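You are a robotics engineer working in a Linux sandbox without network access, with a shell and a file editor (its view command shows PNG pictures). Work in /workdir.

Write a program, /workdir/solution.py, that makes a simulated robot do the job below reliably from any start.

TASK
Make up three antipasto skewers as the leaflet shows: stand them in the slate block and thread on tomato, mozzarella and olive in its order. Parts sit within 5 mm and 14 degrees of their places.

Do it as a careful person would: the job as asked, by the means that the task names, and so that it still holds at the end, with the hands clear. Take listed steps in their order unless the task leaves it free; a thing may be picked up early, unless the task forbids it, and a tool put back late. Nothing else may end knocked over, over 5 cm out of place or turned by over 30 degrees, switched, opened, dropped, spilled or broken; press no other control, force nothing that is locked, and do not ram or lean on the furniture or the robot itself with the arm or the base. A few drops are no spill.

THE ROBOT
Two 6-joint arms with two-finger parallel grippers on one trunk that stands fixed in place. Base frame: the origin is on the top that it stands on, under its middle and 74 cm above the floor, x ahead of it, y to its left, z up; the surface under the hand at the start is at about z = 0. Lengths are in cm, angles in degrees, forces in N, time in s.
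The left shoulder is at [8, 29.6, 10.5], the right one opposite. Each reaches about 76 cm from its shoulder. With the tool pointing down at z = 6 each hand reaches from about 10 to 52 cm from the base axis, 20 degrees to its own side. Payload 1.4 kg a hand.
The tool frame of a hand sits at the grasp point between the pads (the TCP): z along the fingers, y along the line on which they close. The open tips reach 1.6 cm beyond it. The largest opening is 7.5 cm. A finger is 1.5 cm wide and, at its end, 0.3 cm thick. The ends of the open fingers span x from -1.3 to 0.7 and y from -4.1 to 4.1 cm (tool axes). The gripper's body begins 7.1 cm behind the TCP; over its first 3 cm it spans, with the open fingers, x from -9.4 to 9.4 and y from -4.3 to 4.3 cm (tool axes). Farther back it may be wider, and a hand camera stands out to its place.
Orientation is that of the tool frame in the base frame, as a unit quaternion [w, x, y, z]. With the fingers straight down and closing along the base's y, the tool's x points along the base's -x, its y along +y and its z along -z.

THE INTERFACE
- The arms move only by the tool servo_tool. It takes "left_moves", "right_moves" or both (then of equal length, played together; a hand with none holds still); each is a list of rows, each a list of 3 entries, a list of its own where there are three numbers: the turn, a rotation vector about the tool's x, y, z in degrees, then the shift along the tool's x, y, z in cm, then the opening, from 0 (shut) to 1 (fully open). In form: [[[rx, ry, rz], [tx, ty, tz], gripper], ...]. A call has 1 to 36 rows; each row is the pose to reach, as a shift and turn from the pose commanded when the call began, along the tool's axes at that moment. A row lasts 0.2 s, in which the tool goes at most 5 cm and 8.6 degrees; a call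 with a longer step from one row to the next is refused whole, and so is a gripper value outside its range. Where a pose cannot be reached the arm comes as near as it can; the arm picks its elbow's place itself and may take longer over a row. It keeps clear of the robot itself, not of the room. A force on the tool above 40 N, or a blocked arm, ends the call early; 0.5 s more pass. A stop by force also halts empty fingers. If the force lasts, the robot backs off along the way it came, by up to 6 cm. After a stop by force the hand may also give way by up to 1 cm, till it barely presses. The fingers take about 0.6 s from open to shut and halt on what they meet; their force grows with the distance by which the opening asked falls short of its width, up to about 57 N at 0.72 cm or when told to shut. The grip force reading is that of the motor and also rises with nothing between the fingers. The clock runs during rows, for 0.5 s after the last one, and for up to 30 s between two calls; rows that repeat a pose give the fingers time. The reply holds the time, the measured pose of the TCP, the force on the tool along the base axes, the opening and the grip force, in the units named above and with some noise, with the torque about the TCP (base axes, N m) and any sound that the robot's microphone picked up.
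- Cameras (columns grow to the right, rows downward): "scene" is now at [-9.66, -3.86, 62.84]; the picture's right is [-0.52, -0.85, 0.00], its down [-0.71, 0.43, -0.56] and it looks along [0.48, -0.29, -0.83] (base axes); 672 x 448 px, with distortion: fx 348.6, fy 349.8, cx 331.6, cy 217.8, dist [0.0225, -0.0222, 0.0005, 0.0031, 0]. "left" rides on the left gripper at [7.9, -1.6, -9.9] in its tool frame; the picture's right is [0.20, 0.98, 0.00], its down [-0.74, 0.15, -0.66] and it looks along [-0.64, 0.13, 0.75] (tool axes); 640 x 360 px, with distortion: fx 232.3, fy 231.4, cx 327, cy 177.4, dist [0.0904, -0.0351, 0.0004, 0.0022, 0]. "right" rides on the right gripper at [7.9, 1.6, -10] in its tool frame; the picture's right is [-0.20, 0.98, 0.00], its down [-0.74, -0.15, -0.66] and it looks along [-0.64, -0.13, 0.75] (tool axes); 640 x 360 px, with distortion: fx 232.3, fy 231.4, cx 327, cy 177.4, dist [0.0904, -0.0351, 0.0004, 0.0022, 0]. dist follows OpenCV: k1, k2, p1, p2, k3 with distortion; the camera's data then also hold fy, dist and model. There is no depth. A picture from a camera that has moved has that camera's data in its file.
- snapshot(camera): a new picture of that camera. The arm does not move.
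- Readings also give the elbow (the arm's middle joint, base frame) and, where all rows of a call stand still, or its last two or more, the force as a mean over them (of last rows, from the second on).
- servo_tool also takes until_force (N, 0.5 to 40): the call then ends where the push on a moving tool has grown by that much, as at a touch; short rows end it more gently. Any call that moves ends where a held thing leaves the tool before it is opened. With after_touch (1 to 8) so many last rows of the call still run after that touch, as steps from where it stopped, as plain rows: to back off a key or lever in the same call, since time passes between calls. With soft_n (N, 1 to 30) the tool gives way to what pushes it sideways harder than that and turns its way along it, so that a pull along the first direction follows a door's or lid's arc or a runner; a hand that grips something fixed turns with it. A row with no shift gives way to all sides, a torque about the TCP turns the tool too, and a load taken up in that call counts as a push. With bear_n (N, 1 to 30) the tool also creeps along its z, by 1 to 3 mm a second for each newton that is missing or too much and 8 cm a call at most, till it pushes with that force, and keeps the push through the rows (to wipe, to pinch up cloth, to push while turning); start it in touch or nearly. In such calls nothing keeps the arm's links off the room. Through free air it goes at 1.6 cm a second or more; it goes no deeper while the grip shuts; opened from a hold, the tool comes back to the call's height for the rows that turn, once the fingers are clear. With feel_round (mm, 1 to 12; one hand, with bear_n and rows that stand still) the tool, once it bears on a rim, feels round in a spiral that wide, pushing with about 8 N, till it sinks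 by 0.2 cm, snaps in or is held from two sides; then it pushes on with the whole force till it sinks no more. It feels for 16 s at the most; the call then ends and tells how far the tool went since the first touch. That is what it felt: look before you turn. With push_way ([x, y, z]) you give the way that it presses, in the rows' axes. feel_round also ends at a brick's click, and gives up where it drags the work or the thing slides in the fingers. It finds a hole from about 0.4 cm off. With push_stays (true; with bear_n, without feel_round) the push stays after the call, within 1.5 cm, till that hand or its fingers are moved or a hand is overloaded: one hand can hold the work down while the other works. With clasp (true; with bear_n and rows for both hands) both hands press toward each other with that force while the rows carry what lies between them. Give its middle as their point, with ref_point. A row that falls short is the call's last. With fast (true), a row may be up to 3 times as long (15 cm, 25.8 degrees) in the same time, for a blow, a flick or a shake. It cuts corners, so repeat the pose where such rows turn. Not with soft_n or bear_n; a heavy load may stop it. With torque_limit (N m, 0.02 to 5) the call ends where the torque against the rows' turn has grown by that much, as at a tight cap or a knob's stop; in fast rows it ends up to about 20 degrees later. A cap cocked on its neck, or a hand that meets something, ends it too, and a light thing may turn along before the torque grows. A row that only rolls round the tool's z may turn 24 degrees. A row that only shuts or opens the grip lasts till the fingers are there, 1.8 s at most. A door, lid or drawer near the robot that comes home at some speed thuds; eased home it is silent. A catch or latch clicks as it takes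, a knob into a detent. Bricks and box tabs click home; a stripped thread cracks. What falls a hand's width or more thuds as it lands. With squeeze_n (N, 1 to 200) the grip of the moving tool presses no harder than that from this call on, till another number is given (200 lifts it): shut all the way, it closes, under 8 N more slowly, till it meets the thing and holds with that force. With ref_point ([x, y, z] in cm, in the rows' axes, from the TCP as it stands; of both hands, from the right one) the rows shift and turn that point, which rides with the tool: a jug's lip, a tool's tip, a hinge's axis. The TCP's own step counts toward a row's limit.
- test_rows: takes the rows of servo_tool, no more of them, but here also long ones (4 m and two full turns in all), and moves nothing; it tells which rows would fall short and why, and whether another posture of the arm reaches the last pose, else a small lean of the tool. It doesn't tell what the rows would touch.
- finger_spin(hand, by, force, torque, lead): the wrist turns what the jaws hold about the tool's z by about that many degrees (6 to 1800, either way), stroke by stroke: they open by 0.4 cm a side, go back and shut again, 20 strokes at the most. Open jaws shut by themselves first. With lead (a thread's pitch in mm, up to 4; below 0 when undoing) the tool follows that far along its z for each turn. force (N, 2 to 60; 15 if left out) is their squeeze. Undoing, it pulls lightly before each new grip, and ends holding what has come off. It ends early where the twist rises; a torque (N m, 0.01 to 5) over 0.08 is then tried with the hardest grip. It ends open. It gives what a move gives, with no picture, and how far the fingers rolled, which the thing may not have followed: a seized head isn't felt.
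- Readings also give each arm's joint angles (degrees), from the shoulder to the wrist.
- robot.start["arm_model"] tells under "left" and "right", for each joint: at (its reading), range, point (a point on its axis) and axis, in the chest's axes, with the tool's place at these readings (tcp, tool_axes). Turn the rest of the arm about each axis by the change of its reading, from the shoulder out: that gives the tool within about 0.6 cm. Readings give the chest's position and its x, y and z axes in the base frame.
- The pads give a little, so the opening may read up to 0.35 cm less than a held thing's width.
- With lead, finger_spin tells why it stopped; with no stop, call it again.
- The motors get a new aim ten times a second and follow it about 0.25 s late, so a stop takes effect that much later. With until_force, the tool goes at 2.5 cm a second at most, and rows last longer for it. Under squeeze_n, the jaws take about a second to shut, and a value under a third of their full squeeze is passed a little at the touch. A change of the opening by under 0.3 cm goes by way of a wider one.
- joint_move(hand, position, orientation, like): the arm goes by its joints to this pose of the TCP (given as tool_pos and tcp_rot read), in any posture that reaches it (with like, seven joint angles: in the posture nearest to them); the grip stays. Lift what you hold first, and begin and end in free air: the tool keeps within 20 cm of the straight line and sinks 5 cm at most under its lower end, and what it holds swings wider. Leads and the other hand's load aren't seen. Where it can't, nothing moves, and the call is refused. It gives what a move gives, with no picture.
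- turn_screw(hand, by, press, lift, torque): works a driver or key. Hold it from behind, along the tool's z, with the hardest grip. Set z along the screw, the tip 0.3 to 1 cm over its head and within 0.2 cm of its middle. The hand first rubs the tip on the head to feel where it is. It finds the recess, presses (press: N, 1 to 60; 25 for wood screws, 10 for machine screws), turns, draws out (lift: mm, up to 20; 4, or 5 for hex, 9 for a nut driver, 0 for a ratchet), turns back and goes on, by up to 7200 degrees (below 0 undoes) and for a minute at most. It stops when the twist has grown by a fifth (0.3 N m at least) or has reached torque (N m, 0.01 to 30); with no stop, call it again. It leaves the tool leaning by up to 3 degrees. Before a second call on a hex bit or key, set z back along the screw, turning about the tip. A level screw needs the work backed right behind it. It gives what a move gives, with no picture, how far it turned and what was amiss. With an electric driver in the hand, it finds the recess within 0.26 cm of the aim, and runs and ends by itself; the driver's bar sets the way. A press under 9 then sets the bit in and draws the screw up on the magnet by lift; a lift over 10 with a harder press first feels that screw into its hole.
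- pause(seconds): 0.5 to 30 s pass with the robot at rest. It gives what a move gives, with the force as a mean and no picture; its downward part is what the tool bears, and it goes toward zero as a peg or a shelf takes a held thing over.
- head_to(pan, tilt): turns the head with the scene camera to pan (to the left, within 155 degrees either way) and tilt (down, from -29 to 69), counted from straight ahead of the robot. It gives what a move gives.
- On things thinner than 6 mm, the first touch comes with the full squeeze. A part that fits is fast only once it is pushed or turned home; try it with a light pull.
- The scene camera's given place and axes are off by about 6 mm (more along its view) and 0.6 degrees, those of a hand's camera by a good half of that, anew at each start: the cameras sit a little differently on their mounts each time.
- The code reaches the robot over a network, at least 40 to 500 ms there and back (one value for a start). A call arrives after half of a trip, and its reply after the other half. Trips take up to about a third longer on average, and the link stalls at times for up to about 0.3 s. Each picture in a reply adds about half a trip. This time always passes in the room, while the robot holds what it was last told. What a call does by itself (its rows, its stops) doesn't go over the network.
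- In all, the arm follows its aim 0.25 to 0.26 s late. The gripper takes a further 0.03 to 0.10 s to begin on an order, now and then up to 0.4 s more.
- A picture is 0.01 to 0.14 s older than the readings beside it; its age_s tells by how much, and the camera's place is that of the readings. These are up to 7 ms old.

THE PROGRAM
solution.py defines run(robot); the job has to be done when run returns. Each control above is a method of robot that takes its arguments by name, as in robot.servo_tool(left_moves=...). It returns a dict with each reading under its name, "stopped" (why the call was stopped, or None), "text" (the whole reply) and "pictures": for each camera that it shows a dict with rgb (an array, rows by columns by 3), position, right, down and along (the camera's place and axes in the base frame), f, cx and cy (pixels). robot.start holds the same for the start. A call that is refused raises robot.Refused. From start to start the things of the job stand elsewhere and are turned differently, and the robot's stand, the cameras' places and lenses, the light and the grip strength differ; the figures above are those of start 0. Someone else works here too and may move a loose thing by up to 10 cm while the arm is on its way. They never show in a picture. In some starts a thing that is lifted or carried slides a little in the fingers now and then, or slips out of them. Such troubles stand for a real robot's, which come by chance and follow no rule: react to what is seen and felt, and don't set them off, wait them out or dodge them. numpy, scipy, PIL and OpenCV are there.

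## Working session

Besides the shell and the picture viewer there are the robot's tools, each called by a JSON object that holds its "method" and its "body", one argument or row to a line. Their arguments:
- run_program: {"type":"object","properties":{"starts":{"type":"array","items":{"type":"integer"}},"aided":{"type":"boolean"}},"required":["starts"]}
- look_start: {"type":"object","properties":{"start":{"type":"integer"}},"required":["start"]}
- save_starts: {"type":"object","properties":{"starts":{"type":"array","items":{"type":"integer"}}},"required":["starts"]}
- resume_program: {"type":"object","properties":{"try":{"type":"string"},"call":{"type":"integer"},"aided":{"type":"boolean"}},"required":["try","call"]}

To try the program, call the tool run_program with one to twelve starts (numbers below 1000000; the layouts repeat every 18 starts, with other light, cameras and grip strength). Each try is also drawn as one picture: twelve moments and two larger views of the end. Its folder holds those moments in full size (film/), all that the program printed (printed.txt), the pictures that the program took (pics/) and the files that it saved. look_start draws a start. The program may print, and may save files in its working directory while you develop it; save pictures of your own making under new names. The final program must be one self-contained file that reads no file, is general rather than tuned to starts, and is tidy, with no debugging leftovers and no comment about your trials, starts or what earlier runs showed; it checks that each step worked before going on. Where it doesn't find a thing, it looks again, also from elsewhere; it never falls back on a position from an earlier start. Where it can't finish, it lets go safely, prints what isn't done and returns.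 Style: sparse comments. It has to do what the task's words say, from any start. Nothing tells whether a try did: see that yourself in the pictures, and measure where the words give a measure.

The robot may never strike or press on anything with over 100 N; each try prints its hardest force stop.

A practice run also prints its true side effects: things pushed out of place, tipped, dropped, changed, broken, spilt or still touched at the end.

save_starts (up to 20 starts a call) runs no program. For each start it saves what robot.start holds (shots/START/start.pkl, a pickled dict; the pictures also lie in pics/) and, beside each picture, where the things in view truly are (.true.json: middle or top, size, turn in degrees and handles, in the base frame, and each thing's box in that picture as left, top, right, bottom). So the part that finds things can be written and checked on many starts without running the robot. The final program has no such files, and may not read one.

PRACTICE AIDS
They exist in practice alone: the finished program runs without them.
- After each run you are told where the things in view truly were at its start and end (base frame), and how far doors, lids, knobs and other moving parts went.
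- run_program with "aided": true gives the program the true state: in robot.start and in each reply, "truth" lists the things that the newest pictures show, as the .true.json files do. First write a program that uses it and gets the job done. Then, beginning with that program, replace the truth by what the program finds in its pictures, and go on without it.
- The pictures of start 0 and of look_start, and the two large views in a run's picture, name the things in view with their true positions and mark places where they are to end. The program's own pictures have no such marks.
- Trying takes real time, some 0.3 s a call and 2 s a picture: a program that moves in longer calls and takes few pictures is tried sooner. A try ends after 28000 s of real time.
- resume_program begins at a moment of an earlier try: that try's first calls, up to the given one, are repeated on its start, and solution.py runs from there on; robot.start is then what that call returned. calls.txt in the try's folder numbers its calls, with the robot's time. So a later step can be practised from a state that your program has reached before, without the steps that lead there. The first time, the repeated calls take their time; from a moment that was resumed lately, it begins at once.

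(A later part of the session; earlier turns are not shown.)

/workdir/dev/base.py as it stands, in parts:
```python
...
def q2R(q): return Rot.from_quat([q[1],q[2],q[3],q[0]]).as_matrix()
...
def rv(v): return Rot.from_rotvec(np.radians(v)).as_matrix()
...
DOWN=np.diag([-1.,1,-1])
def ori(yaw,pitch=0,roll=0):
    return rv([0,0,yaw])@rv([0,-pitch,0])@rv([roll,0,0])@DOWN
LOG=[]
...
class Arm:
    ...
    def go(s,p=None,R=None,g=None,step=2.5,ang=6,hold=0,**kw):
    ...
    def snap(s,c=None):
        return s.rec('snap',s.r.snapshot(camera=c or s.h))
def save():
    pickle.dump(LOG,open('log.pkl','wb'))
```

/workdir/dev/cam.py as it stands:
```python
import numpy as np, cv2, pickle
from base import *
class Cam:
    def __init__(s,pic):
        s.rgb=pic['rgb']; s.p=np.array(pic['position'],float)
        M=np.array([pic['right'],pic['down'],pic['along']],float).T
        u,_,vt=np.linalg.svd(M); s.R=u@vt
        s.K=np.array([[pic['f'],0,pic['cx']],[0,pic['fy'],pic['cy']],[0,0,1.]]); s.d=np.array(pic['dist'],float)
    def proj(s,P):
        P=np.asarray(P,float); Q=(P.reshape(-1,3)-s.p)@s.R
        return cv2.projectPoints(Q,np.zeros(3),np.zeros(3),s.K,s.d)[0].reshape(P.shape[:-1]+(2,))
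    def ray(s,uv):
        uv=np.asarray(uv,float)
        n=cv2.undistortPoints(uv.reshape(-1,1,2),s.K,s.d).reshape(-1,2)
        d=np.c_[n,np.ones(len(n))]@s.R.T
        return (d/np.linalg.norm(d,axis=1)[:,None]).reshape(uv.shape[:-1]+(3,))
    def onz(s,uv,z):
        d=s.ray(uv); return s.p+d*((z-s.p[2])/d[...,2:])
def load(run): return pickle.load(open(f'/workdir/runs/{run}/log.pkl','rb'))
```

View /workdir/tmp/a.png

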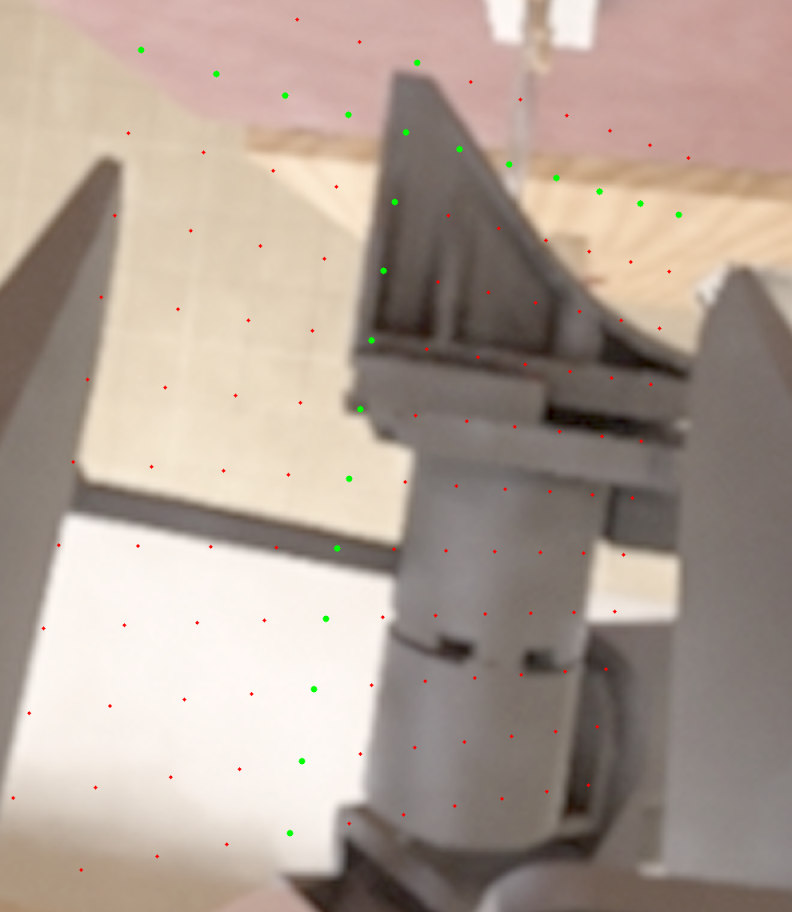

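View /workdir/tmp/b.png

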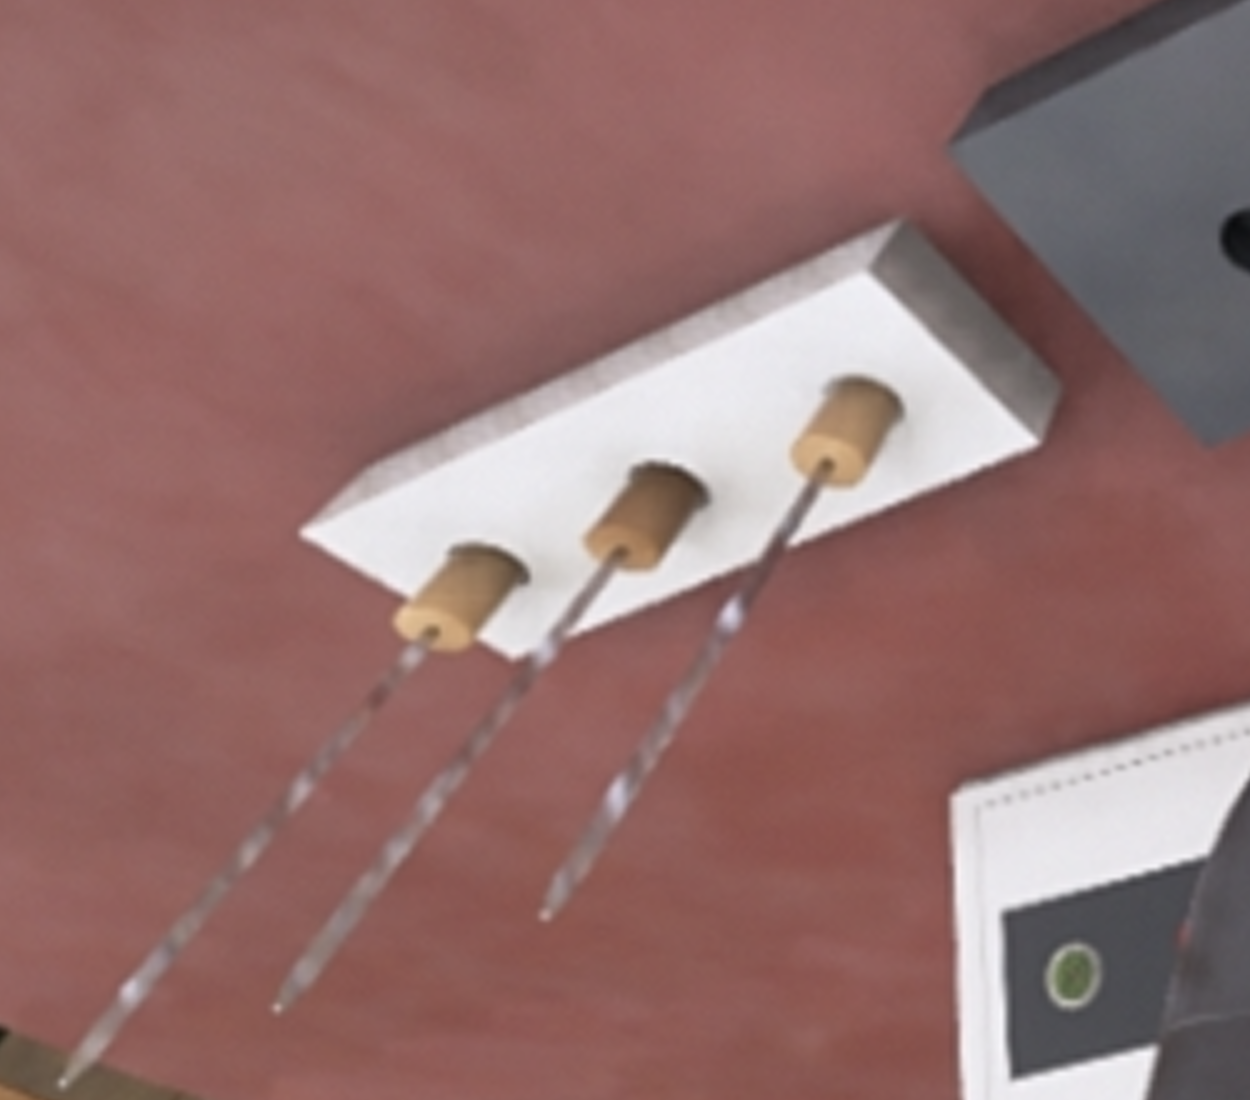

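```bash
cd /workdir; cat > tmp/g.py <<'E'
import sys; sys.path.insert(0,'dev')
from cam import *
from scipy.optimize import least_squares
L=load('005_start0')
c=Cam(L[11]['res']['pictures']['right'])
im=cv2.resize(c.rgb[:,:,::-1],None,fx=4,fy=4,interpolation=cv2.INTER_CUBIC)[0:180*4,200*4:520*4]
cv2.imwrite('tmp/b.png',im)
def px(x,y): return np.array([(x+.5)/5-.5+20,(y+.5)/5-.5+80])
g=cv2.cvtColor(c.rgb,cv2.COLOR_RGB2GRAY).astype(float)
H=[]
for u in [(272,128),(342,96),(428,56)]:
    w=g[u[1]-14:u[1]+15,u[0]-14:u[0]+15]; m=(w<0.6*np.median(w))
    ys,xs=np.nonzero(m); H.append([xs.mean()+u[0]-14,ys.mean()+u[1]-14]); print(H[-1],m.sum())
Rs=rv([0,0,-45]); o=np.array([36.4,-27.2,0])
S=lambda x,y,z:o+Rs@[x,y,z]
hold_top=[px(870,270),px(1040,441),px(512,660),px(299,533)]
hold_bot=[px(905,216),px(1062,385)]
htop=[px(830,457),px(623,545),px(434,625)]
tips=[px(546,915),px(277,1008),px(63,1084)]
p0,R0=c.p.copy(),c.R.copy()
def res(v):
    c.p=p0+v[:3]; c.R=rv(v[3:6])@R0
    d,hx0,hx1,hw,hz,tz=v[6:]
    r=[c.proj(S(11.5,-4,2.7))-px(948,147),c.proj(S(11.5,4,2.7))-px(1210,447),c.proj(S(11.5,-4,0))-px(990,88)]
    r+=[c.proj(S(x,0,2.7))-h for x,h in zip((d,0,-d),H)]
    r+=[c.proj(S(x,y,hz))-h for (x,y),h in zip([(hx0,-hw),(hx0,hw),(hx1,hw),(hx1,-hw)],hold_top)]
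    r+=[c.proj(S(x,y,0))-h for (x,y),h in zip([(hx0,-hw),(hx0,hw)],hold_bot)]
    r+=[c.proj(S(x,0,tz))-h for x,h in zip((17.5,23,28.5),htop)]
    r+=[c.proj(S(x,0,14))-h for x,h in zip((17.5,23,28.5),tips)]
    return np.concatenate(r)
s=least_squares(res,[0,0,0,0,0,0,7.5,14,32,2.5,2.2,4.5]); print(s.x, s.fun.reshape(-1,2))
E
python3 tmp/g.py
```

```text
[np.float64(271.12), np.float64(127.94666666666666)] 150
[np.float64(341.5284974093264), np.float64(96.02590673575129)] 193
[np.float64(427.63868613138686), np.float64(55.64963503649635)] 274
[ 0.68 -0.75 -0.35  3.08 -0.46  3.19  7.54 15.01 31.02  2.48  2.17  4.09] [[-0.55  0.07]
 [-0.5   0.34]
 [-0.38 -0.41]
 [ 0.11  0.07]
 [ 0.3   0.03]
 [ 0.13  0.15]
 [-0.38 -0.01]
 [-0.   -0.02]
 [-0.08 -0.38]
 [-0.05  0.06]
 [ 0.1   0.09]
 [ 0.3  -0.18]
 [ 0.3   0.3 ]
 [ 0.42  0.18]
 [ 0.34  0.33]
 [ 0.2  -0.57]
 [ 0.14  0.03]
 [-0.45  0.12]]
```

{"method": "save_starts", "body": {
  "starts": [18,20,35,1002,5003]
}}

```text
shots/18: start.pkl, pics/000_scene.true.json, pics/000_right.true.json, pics/000_left.true.json
shots/20: start.pkl, pics/000_scene.true.json, pics/000_right.true.json, pics/000_left.true.json
shots/35: start.pkl, pics/000_scene.true.json, pics/000_right.true.json, pics/000_left.true.json
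shots/1002: start.pkl, pics/000_scene.true.json, pics/000_right.true.json, pics/000_left.true.json
shots/5003: start.pkl, pics/000_scene.true.json, pics/000_right.true.json, pics/000_left.true.json
```

```bash
cd /workdir; python3 - <<'E'
import pickle,json
for s in (0,18,2,20,17,35,12,1002,5003):
    T={}
    for c in ('scene','left','right'):
        for t in json.load(open(f'shots/{s}/pics/000_{c}.true.json'))['things']: T[(t['name'],tuple(t['centre']))]=t
    d=pickle.load(open(f'shots/{s}/start.pkl','rb'))
    print(s,s%18,[(t['centre'],t['tilt']) for k,t in sorted(T.items()) if t['name'] in('mozzarella ball','slate block','leaflet')],d['head pan, tilt'],d['pictures']['scene']['f'],[d['pictures']['right'][k] for k in ('f','fy','cx','cy','dist')])
E
```

```text
0 0 [([59.9, -15.3, 13.3], 0), ([4.8, -14.0, 1.3], 0), ([33.2, -2.8, 1.3], 0), ([40.8, -20.7, 1.3], 0), ([36.4, -27.2, 1.4], 0)] [-31.4, 56.1] 348.6 [232.3, 231.4, 327.0, 177.4, array([ 0.0904, -0.0351,  0.0004,  0.0022,  0.    ])]
18 0 [([59.9, -15.3, 13.3], 0), ([4.8, -14.0, 1.3], 0), ([33.2, -2.8, 1.3], 0), ([40.8, -20.7, 1.3], 0), ([36.4, -27.2, 1.4], 0)] [-33.3, 57.6] 353.8 [232.3, 231.4, 327.0, 177.4, array([ 0.0904, -0.0351,  0.0004,  0.0022,  0.    ])]
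2 2 [([65.1, -7.5, 13.3], 0), ([10.2, -16.7, 1.3], 0), ([13.2, 3.5, 1.3], 0), ([18.4, -23.1, 1.3], 0), ([36.4, -27.2, 1.4], 0)] [-13.4, 57.0] 355.6 [232.3, 231.4, 327.0, 177.4, array([ 0.0904, -0.0351,  0.0004,  0.0022,  0.    ])]
20 2 [([65.1, -7.5, 13.3], 0), ([10.2, -16.7, 1.3], 0), ([13.2, 3.5, 1.3], 0), ([18.4, -23.1, 1.3], 0), ([36.4, -27.2, 1.4], 0)] [-22.1, 52.1] 330.4 [232.3, 231.4, 327.0, 177.4, array([ 0.0904, -0.0351,  0.0004,  0.0022,  0.    ])]
17 17 [([50.6, -2.2, 13.3], 0), ([29.4, 34.9, 1.3], 0), ([38.1, 44.3, 1.4], 84), ([66.1, 49.0, 1.3], 0), ([36.4, 27.2, 1.4], 0)] [33.0, 56.8] 289.1 [232.3, 231.4, 327.0, 177.4, array([ 0.0904, -0.0351,  0.0004,  0.0022,  0.    ])]
35 17 [([50.6, -2.2, 13.3], 0), ([29.4, 34.9, 1.3], 0), ([38.1, 44.3, 1.4], 84), ([66.1, 49.0, 1.3], 0), ([36.4, 27.2, 1.4], 0)] [46.8, 60.0] 314.8 [232.3, 231.4, 327.0, 177.4, array([ 0.0904, -0.0351,  0.0004,  0.0022,  0.    ])]
12 12 [([10.3, -0.8, 1.3], 0), ([26.7, -30.5, 1.3], 0), ([31.7, 1.4, 1.3], 0), ([36.4, -27.2, 1.4], 0)] [-29.3, 55.4] 338.5 [232.3, 231.4, 327.0, 177.4, array([ 0.0904, -0.0351,  0.0004,  0.0022,  0.    ])]
1002 12 [([65.8, -9.1, 13.3], 0), ([10.3, -0.8, 1.3], 0), ([26.7, -30.5, 1.3], 0), ([31.7, 1.4, 1.3], 0), ([36.4, -27.2, 1.4], 0)] [-18.0, 52.0] 284.7 [232.3, 231.4, 327.0, 177.4, array([ 0.0904, -0.0351,  0.0004,  0.0022,  0.    ])]
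5003 17 [([50.6, -2.2, 13.3], 0), ([29.4, 34.9, 1.3], 0), ([38.3, 44.6, 1.4], 96), ([66.1, 49.0, 1.3], 0), ([36.4, 27.2, 1.4], 0)] [49.0, 60.6] 289.0 [232.3, 231.4, 327.0, 177.4, array([ 0.0904, -0.0351,  0.0004,  0.0022,  0.    ])]
```

```bash
cd /workdir; cat > tmp/g.py <<'E'
import sys; sys.path.insert(0,'dev')
from cam import *
L=load('005_start0')
ims=[]
for i in (20,11):
    c=Cam(L[i]['res']['pictures']['right'])
    im=cv2.resize(c.rgb[110:,110:570,::-1],None,fx=2.5,fy=2.5,interpolation=cv2.INTER_CUBIC)
    im=np.clip(255*(im/255.)**0.6,0,255).astype(np.uint8)
    for x in range(120,570,20):
        cv2.putText(im,str(x),(int((x-110)*2.5)-10,10),0,.35,(0,0,0),1)
        for y in range(120,360,20):
            cv2.circle(im,(int((x-110+.5)*2.5),int((y-110+.5)*2.5)),1,(0,255,0),-1)
            cv2.putText(im,str(y),(0,int((y-110)*2.5)+4),0,.35,(0,0,0),1)
    ims.append(im)
cv2.imwrite('tmp/b.png',np.vstack(ims))
E
python3 tmp/g.py
```

```text
(no output)
```

View /workdir/tmp/b.png

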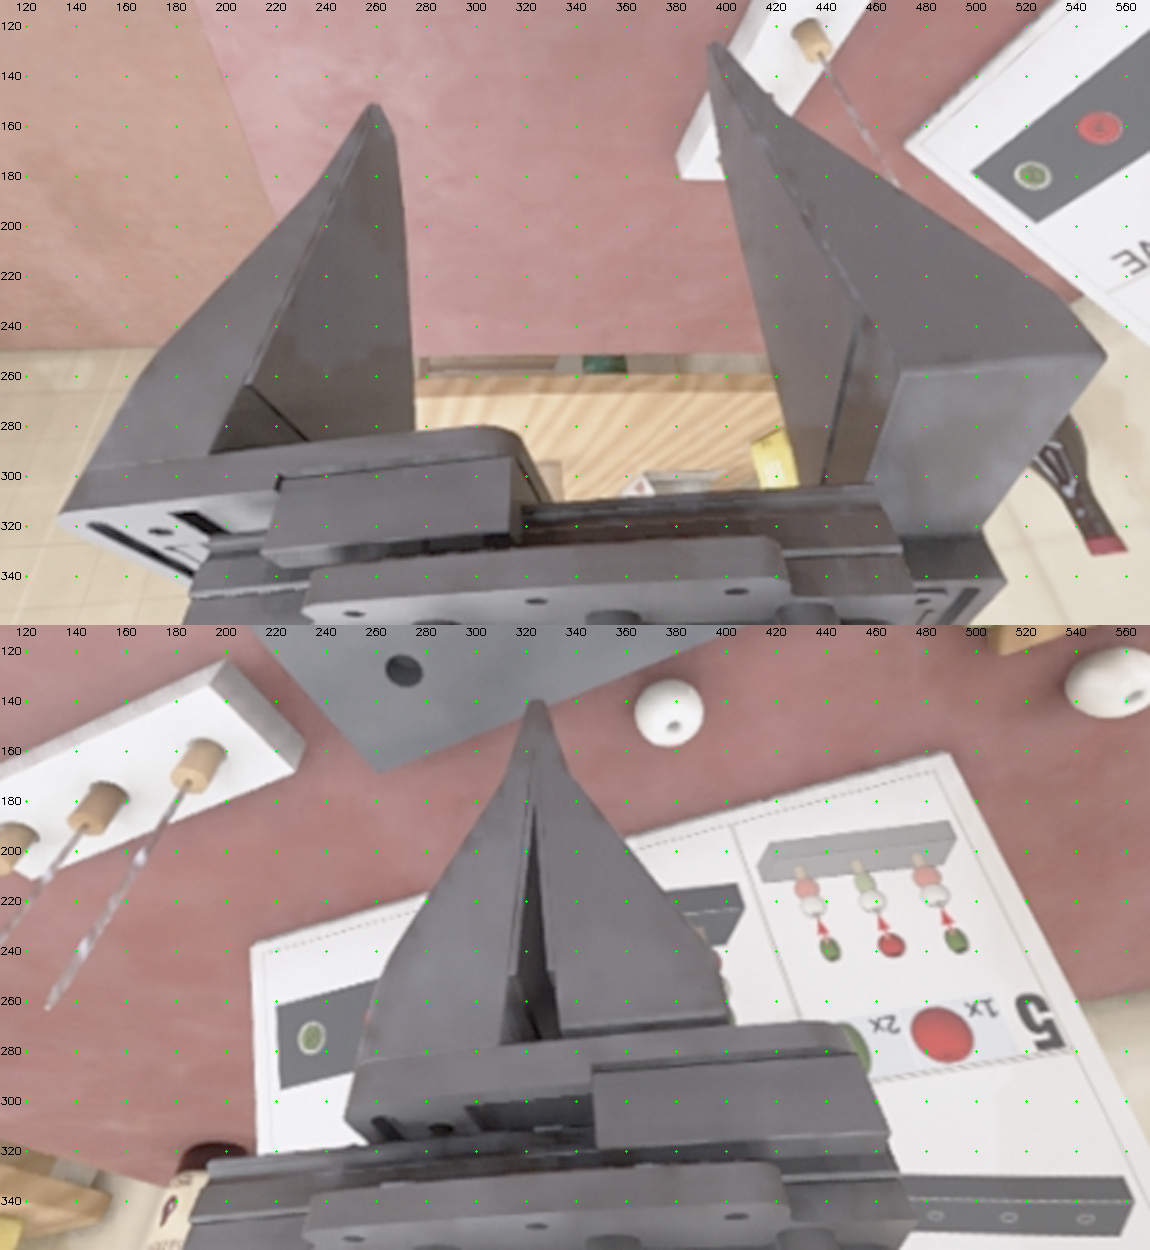

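```bash
cd /workdir; cat > tmp/g.py <<'E'
import sys; sys.path.insert(0,'dev')
from cam import *
L=load('005_start0')
e=L[20]['res']; c=Cam(e['pictures']['right'])
p=np.array(e['right_tool_pos']);R=q2R(e['right_tcp_rot'])
c.p=R.T@(c.p-p); c.R=R.T@c.R; print(c.p,c.R.T.round(4).tolist())
def tri(u0,u1,s):
    d0,d1=c.ray(u0),c.ray(u1); o0=c.p-[0,s*3.75,0]; o1=c.p
    t=np.linalg.lstsq(np.c_[d0,-d1],o1-o0,rcond=None)[0]
    return (o0+t[0]*d0+o1+t[1]*d1)/2,np.linalg.norm(o0+t[0]*d0-o1-t[1]*d1)
for n,a,b,s in [('tipL',(259,151),(322.5,139.5),-1),('tipR',(395,126.5),(326.5,139.5),1),('outR',(552,251),(402,267),1),('kneeR',(530,225),(392,238),1),('inR',(470,259),(334,272),1),('outL',(133,315),(247,306),-1),('kneeL',(168,256),(266,245),-1),('padL',(208,263),(313,250),-1),('neckR',(421,156),(340,171),1),('neckL',(238,181),(310,170),-1),('slideL',(305,280),(441,268),-1)]:
    print(n,*tri(a,b,s))
def onx(u,x): d=c.ray(u); return c.p+d*(x-c.p[0])/d[0]
def ony(u,y): d=c.ray(u); return c.p+d*(y-c.p[1])/d[1]
for u in [(185,348),(195,325),(462,303),(475,350),(232,355),(420,325)]: print(u,onx(u,0.3))
for u in [(267,163),(271,195),(275,250),(275,283)]: print(u,ony(u,-3.8))
E
python3 tmp/g.py
```

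```text
[ 7.94  1.65 -9.97] [[-0.2019, 0.9794, -0.0003], [-0.7382, -0.1524, -0.6571], [-0.6436, -0.1325, 0.7538]]
tipL [1.19 0.   1.2 ] 0.02292266081082029
tipR [1.11 0.21 1.32] 0.026676771969193318
outR [ 1.24  2.45 -6.48] 0.10989660789308267
kneeR [ 1.37  2.37 -5.67] 0.01045702294946743
inR [ 1.3   0.49 -6.52] 0.03967825457880855
outL [ 1.1  -2.18 -7.11] 0.09533342799612908
kneeL [ 1.28 -1.93 -5.25] 0.08131292253993147
padL [ 1.23 -0.21 -5.69] 0.010659075657420183
neckR [ 0.83  0.82 -1.24] 0.09973442347211157
neckL [ 1.06 -0.62 -1.14] 0.025122781868870684
slideL [ 1.44  3.4  -6.76] 0.004980525673256716
(185, 348) [ 0.3  -4.3  -7.83]
(195, 325) [ 0.3  -4.26 -7.24]
(462, 303) [ 0.3   3.88 -7.21]
(475, 350) [ 0.3   3.72 -8.25]
(232, 355) [ 0.3 -2.7 -8.1]
(420, 325) [ 0.3   2.62 -7.69]
(267, 163) [ 0.01 -3.8   1.57]
(271, 195) [-1.41 -3.8   0.14]
(275, 250) [-3.42 -3.8  -2.42]
(275, 283) [-4.22 -3.8  -3.95]
```

```bash
cd /workdir; cat > dev/kin.py <<'E'
import numpy as np
from base import *
UPPER,FORE,WRIST,KINK=26.4,25.22,7.4,13.76
TCPO=np.array([4.4,0,16.64])
def ax(k,a):
    a=np.radians(np.asarray(a,float)); c,s=np.cos(a),np.sin(a)
    M=np.zeros(a.shape+(3,3)); i,j=(k+1)%3,(k+2)%3
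    M[...,k,k]=1; M[...,i,i]=c; M[...,j,j]=c; M[...,i,j]=-s; M[...,j,i]=s
    return M
def fk(q,base):
    q=np.asarray(q,float); Z=ax(2,q[...,0])
    sh=base+Z[...,0]*2
    el=sh+(Z@ax(1,q[...,1]))[...,2]*UPPER
    wr=el+(Z@ax(1,q[...,1]+q[...,2]-KINK))[...,2]*FORE
    A=Z@ax(1,q[...,1]+q[...,2]+q[...,3]-180)
    w=wr-A[...,2]*WRIST
    R=A@ax(0,q[...,4])@DOWN@ax(2,q[...,5])
    return w+R@TCPO,R
def ik(p,R,base):
    w=p-R@TCPO-base; q1=np.degrees(np.arctan2(w[...,1],w[...,0]))
    L=np.swapaxes(ax(2,q1),-1,-2)@R; z=L[...,2]
    th=np.arctan2(z[...,0],-z[...,2]); q6=np.degrees(np.arcsin(z[...,1]))
    r=np.hypot(w[...,0],w[...,1])-2-WRIST*np.sin(th); h=w[...,2]+WRIST*np.cos(th)
    c=(r*r+h*h-UPPER**2-FORE**2)/(2*UPPER*FORE); b=np.arccos(np.clip(c,-1,1))
    q2=np.degrees(np.arctan2(r,h)-np.arctan2(FORE*np.sin(b),UPPER+FORE*np.cos(b)))
    q4=np.degrees(b)+KINK; q5=180-np.degrees(th)-q2-q4
    M=np.swapaxes(ax(1,-np.degrees(th))@ax(0,q6)@DOWN,-1,-2)@L
    return np.stack([q1,q2,q4,q5,q6,np.degrees(np.arctan2(M[...,1,0],M[...,0,0]))],-1)
BASE={'right':np.array([6,-30,10.5]),'left':np.array([6,30,10.5])}
E
cat > tmp/g.py <<'E'
import sys; sys.path.insert(0,'dev')
from cam import *
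from kin import *
L=load('005_start0')
for e in L[1:]:
    if e['name']=='snap': continue
    h=e['h'];r=e['res']; p=np.array(r[h+'_tool_pos']);R=q2R(r[h+'_tcp_rot'])
    q=ik(p,R,BASE[h]); p2,R2=fk(q,BASE[h]); print(h,q,r[h+'_joint angles'],np.abs(p2-p).max().round(3))
E
python3 tmp/g.py
cat > dev/e3.py <<'E'
def run(robot):
    LOG.append(dict(name='start',res=robot.start))
    sl=[t for t in robot.start['truth'] if t['name']=='slate block'][0]
    h='right' if sl['centre'][1]<0 else 'left'
    a=Arm(robot,h); B=BASE[h]
    o=np.array(sl['centre'][:2]+[0]); rng=np.random.default_rng(1)
    try:
        p,R=fk([ik(a.p,a.R,B)[0],0,90,75,0,0],B); a.go(p,R)
        p,R=fk([0,0,90,75,0,0],B); a.go(p,R)
        n=0
        while n<22:
            p=o+[rng.uniform(-9,0),rng.uniform(-8,8),rng.uniform(8,20)]
            R=ori(rng.uniform(-60,60),rng.uniform(-5,22),rng.uniform(-10,10))
            q=ik(p,R,B)
            if q[3]>85 or p[2]<17 and sl['yaw']!=-45: continue
            n+=1
            a.go(p,R,step=4,ang=8); a.snap()
        p=o+[-2,0,17]; R=ori(10,12); q0=ik(p,R,B)
        a.go(p,R)
        for j in range(6):
            for s in (1,-1):
                q=q0.copy(); q[j]+=3*s
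                a.go(*fk(q,B)); a.go(p,R); a.snap()
        for j in range(6):
            for d in list(np.arange(1,9)*.2)+list(1.6-np.arange(1,9)*.2):
                q=q0.copy(); q[j]+=d; a.go(*fk(q,B))
    finally:
        save()
E
(cat dev/base.py; grep -v '^from base' dev/kin.py; cat dev/e3.py) > solution.py
```

```text
right [ 0.62 16.64 80.22 82.79  0.34  0.96] [0.6, 16.6, 0.0, 80.3, 82.8, 89.7, 1.0] 0.0
left [-14.27  11.76  75.8   87.1    0.4  -14.13] [14.3, 11.8, 0.0, 75.8, 87.1, 90.4, 14.1] 0.0
left [-60.21  10.31  65.    86.    -0.23  -0.68] [60.3, 10.2, 0.0, 65.2, 85.9, 89.9, 0.7] 0.0
left [-64.03   0.21  91.81  44.14   2.36  -2.93] [64.0, 0.2, 0.0, 91.9, 44.0, 92.3, 2.8] 0.0
left [-66.61  12.33  85.11  33.74   4.66  -4.2 ] [66.6, 12.3, 0.0, 85.2, 33.6, 94.6, 4.2] 0.0
right [  4.41  15.53  83.96  81.13   0.24 -25.02] [4.4, 15.6, 0.0, 84.0, 81.2, 89.7, -25.0] 0.0
right [-5.67 12.12 88.2  80.61  0.16 53.67] [-5.7, 12.0, 0.0, 88.4, 80.5, 89.8, 53.7] 0.0
right [   9.12    4.38   96.88   79.55    0.15 -100.26] [9.1, 4.4, 0.0, 96.9, 79.6, 89.9, -100.2] 0.0
right [  4.6   14.02  85.35  80.18   0.09 -26.14] [4.6, 14.1, 0.0, 85.3, 80.3, 89.9, -26.1] 0.0
right [-31.87   5.8   81.46  83.23  -0.06  -2.57] [-31.9, 5.8, 0.0, 81.5, 83.2, 90.1, -2.7] 0.0
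left [-64.15  30.62  68.08  36.3    9.22  -9.42] [64.2, 30.6, 0.0, 68.1, 36.4, 99.3, 9.4] 0.0
```

{"method": "run_program", "body": {
  "starts": [0,18,6],
  "aided": true
}}

```text
start 0: the program ran to its end; ended at 160 s after 179 calls; force stops 0; side effects: none; picture: runs/007_start0/film.png
truly, at the start (base frame, cm): cherry tomato middle [10.0, -1.1, 1.3], turned -43.0 degrees; mozzarella ball middle [40.8, -20.7, 1.3], turned 137.0 degrees; pitted olive middle [32.0, -12.2, 1.4], turned 120.0 degrees; buffet skewer middle [52.7, -43.5, 7.3], turned -45.0 degrees; pitted olive middle [19.8, -23.2, 1.4], turned 9.0 degrees; mozzarella ball middle [4.8, -14.0, 1.3], turned -89.0 degrees; cherry tomato middle [25.7, -35.1, 1.3], turned 53.0 degrees; buffet skewer middle [56.6, -47.4, 7.3], turned -45.0 degrees; cherry tomato middle [25.4, 5.4, 1.3], turned 105.0 degrees; mozzarella ball middle [33.2, -2.8, 1.3], turned -59.0 degrees; pitted olive middle [9.6, -16.0, 1.4], turned -54.0 degrees; slate block middle [36.4, -27.2, 1.4], turned -45.0 degrees; mozzarella tub middle [38.0, 30.9, 3.8], turned -54.0 degrees; green olives jar middle [27.9, 42.1, 8.0], turned -38.0 degrees; leaflet middle [59.9, -15.3, 13.3], turned -49.0 degrees; beech board middle [21.2, -8.5, 0.6], turned -45.0 degrees
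truly, at the end (base frame, cm): buffet skewer middle [48.8, -39.6, 7.3], turned -45.0 degrees; cherry tomato middle [10.0, -1.1, 1.3], turned -43.0 degrees; mozzarella ball middle [40.8, -20.7, 1.3], turned 137.0 degrees; pitted olive middle [32.0, -12.2, 1.4], turned 120.0 degrees; buffet skewer middle [52.7, -43.5, 7.3], turned -45.0 degrees; pitted olive middle [19.8, -23.2, 1.4], turned 9.0 degrees; mozzarella ball middle [4.8, -14.0, 1.3], turned -89.0 degrees; cherry tomato middle [25.7, -35.1, 1.3], turned 53.0 degrees; buffet skewer middle [56.6, -47.4, 7.3], turned -45.0 degrees; cherry tomato middle [25.4, 5.4, 1.3], turned 105.0 degrees; mozzarella ball middle [33.2, -2.8, 1.3], turned -59.0 degrees; pitted olive middle [9.6, -16.0, 1.4], turned -54.0 degrees; mozzarella tub middle [38.0, 30.9, 3.8], turned -54.0 degrees; slate block middle [36.4, -27.2, 1.4], turned -45.0 degrees; green olives jar middle [27.9, 42.1, 8.0], turned -38.0 degrees; beech board middle [21.2, -8.5, 0.6], turned -45.0 degrees

start 18: the program ran to its end; ended at 202 s after 179 calls; force stops 0; side effects: none; picture: runs/007_start18/film.png
truly, at the start (base frame, cm): buffet skewer middle [48.8, -39.6, 7.3], turned -45.0 degrees; cherry tomato middle [10.0, -1.1, 1.3], turned -43.0 degrees; mozzarella ball middle [40.8, -20.7, 1.3], turned 137.0 degrees; pitted olive middle [32.0, -12.2, 1.4], turned 120.0 degrees; buffet skewer middle [52.7, -43.5, 7.3], turned -45.0 degrees; pitted olive middle [19.8, -23.2, 1.4], turned 9.0 degrees; mozzarella ball middle [4.8, -14.0, 1.3], turned -89.0 degrees; cherry tomato middle [25.7, -35.1, 1.3], turned 53.0 degrees; buffet skewer middle [56.6, -47.4, 7.3], turned -45.0 degrees; cherry tomato middle [25.4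, 5.4, 1.3], turned 105.0 degrees; mozzarella ball middle [33.2, -2.8, 1.3], turned -59.0 degrees; pitted olive middle [9.6, -16.0, 1.4], turned -54.0 degrees; slate block middle [36.4, -27.2, 1.4], turned -45.0 degrees; mozzarella tub middle [38.0, 30.9, 3.8], turned -54.0 degrees; green olives jar middle [27.9, 42.1, 8.0], turned -38.0 degrees; leaflet middle [59.9, -15.3, 13.3], turned -49.0 degrees
truly, at the end (base frame, cm): buffet skewer middle [48.8, -39.6, 7.3], turned -45.0 degrees; cherry tomato middle [10.0, -1.1, 1.3], turned -43.0 degrees; mozzarella ball middle [40.8, -20.7, 1.3], turned 137.0 degrees; pitted olive middle [32.0, -12.2, 1.4], turned 120.0 degrees; buffet skewer middle [52.7, -43.5, 7.3], turned -45.0 degrees; pitted olive middle [19.8, -23.2, 1.4], turned 9.0 degrees; mozzarella ball middle [4.8, -14.0, 1.3], turned -89.0 degrees; cherry tomato middle [25.7, -35.1, 1.3], turned 53.0 degrees; buffet skewer middle [56.6, -47.4, 7.3], turned -45.0 degrees; cherry tomato middle [25.4, 5.4, 1.3], turned 105.0 degrees; mozzarella ball middle [33.2, -2.8, 1.3], turned -59.0 degrees; pitted olive middle [9.6, -16.0, 1.4], turned -54.0 degrees; mozzarella tub middle [38.0, 30.9, 3.8], turned -54.0 degrees; slate block middle [36.4, -27.2, 1.4], turned -45.0 degrees; green olives jar middle [27.9, 42.1, 8.0], turned -38.0 degrees; beech board middle [21.2, -8.5, 0.6], turned -45.0 degrees

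start 6: the program ran to its end; ended at 160 s after 179 calls; force stops 0; side effects: none; picture: runs/007_start6/film.png
truly, at the start (base frame, cm): buffet skewer middle [24.0, 14.8, 7.3], turned -135.0 degrees; cherry tomato middle [52.1, 41.6, 2.5], turned -104.0 degrees; mozzarella ball middle [65.7, 38.3, 1.3], turned -56.0 degrees; pitted olive middle [45.6, 18.7, 1.4], turned -101.0 degrees; buffet skewer middle [20.2, 11.0, 7.3], turned -135.0 degrees; pitted olive middle [33.3, 9.1, 1.4], turned -138.0 degrees; mozzarella ball middle [40.3, 15.6, 1.3], turned 73.0 degrees; cherry tomato middle [52.2, 29.4, 1.3], turned 115.0 degrees; buffet skewer middle [16.3, 7.1, 7.3], turned -135.0 degrees; cherry tomato middle [36.2, 46.1, 1.3], turned 53.0 degrees; mozzarella ball middle [41.6, 21.7, 1.3], turned 60.0 degrees; pitted olive middle [40.1, 42.9, 1.4], turned 82.0 degrees; balsamic bottle middle [25.4, -42.4, 11.8], turned -132.0 degrees; leaflet middle [60.6, 5.9, 13.3], turned -130.0 degrees; beech board middle [54.4, 47.2, 0.6], turned -126.0 degrees; slate block middle [36.4, 27.2, 1.4], turned -135.0 degrees
truly, at the end (base frame, cm): buffet skewer middle [24.0, 14.8, 7.3], turned -135.0 degrees; cherry tomato middle [52.1, 41.6, 2.5], turned -104.0 degrees; mozzarella ball middle [65.7, 38.3, 1.3], turned -56.0 degrees; pitted olive middle [45.6, 18.7, 1.4], turned -101.0 degrees; buffet skewer middle [20.2, 11.0, 7.3], turned -135.0 degrees; pitted olive middle [33.3, 9.1, 1.4], turned -138.0 degrees; mozzarella ball middle [40.3, 15.6, 1.3], turned 73.0 degrees; cherry tomato middle [52.2, 29.4, 1.3], turned 115.0 degrees; buffet skewer middle [16.3, 7.1, 7.3], turned -135.0 degrees; cherry tomato middle [36.2, 46.1,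 1.3], turned 53.0 degrees; mozzarella ball middle [41.6, 21.7, 1.3], turned 60.0 degrees; pitted olive middle [40.1, 42.9, 1.4], turned 82.0 degrees; slate block middle [36.4, 27.2, 1.4], turned -135.0 degrees; balsamic bottle middle [25.4, -42.4, 11.8], turned -132.0 degrees; beech board middle [54.4, 47.2, 0.6], turned -126.0 degrees; leaflet middle [60.6, 5.9, 13.3], turned -130.0 degrees
```

```bash
ls /workdir/runs
```

```text
002_start1
003_start0
004_start0
005_start0
007_start0
007_start18
007_start6
```

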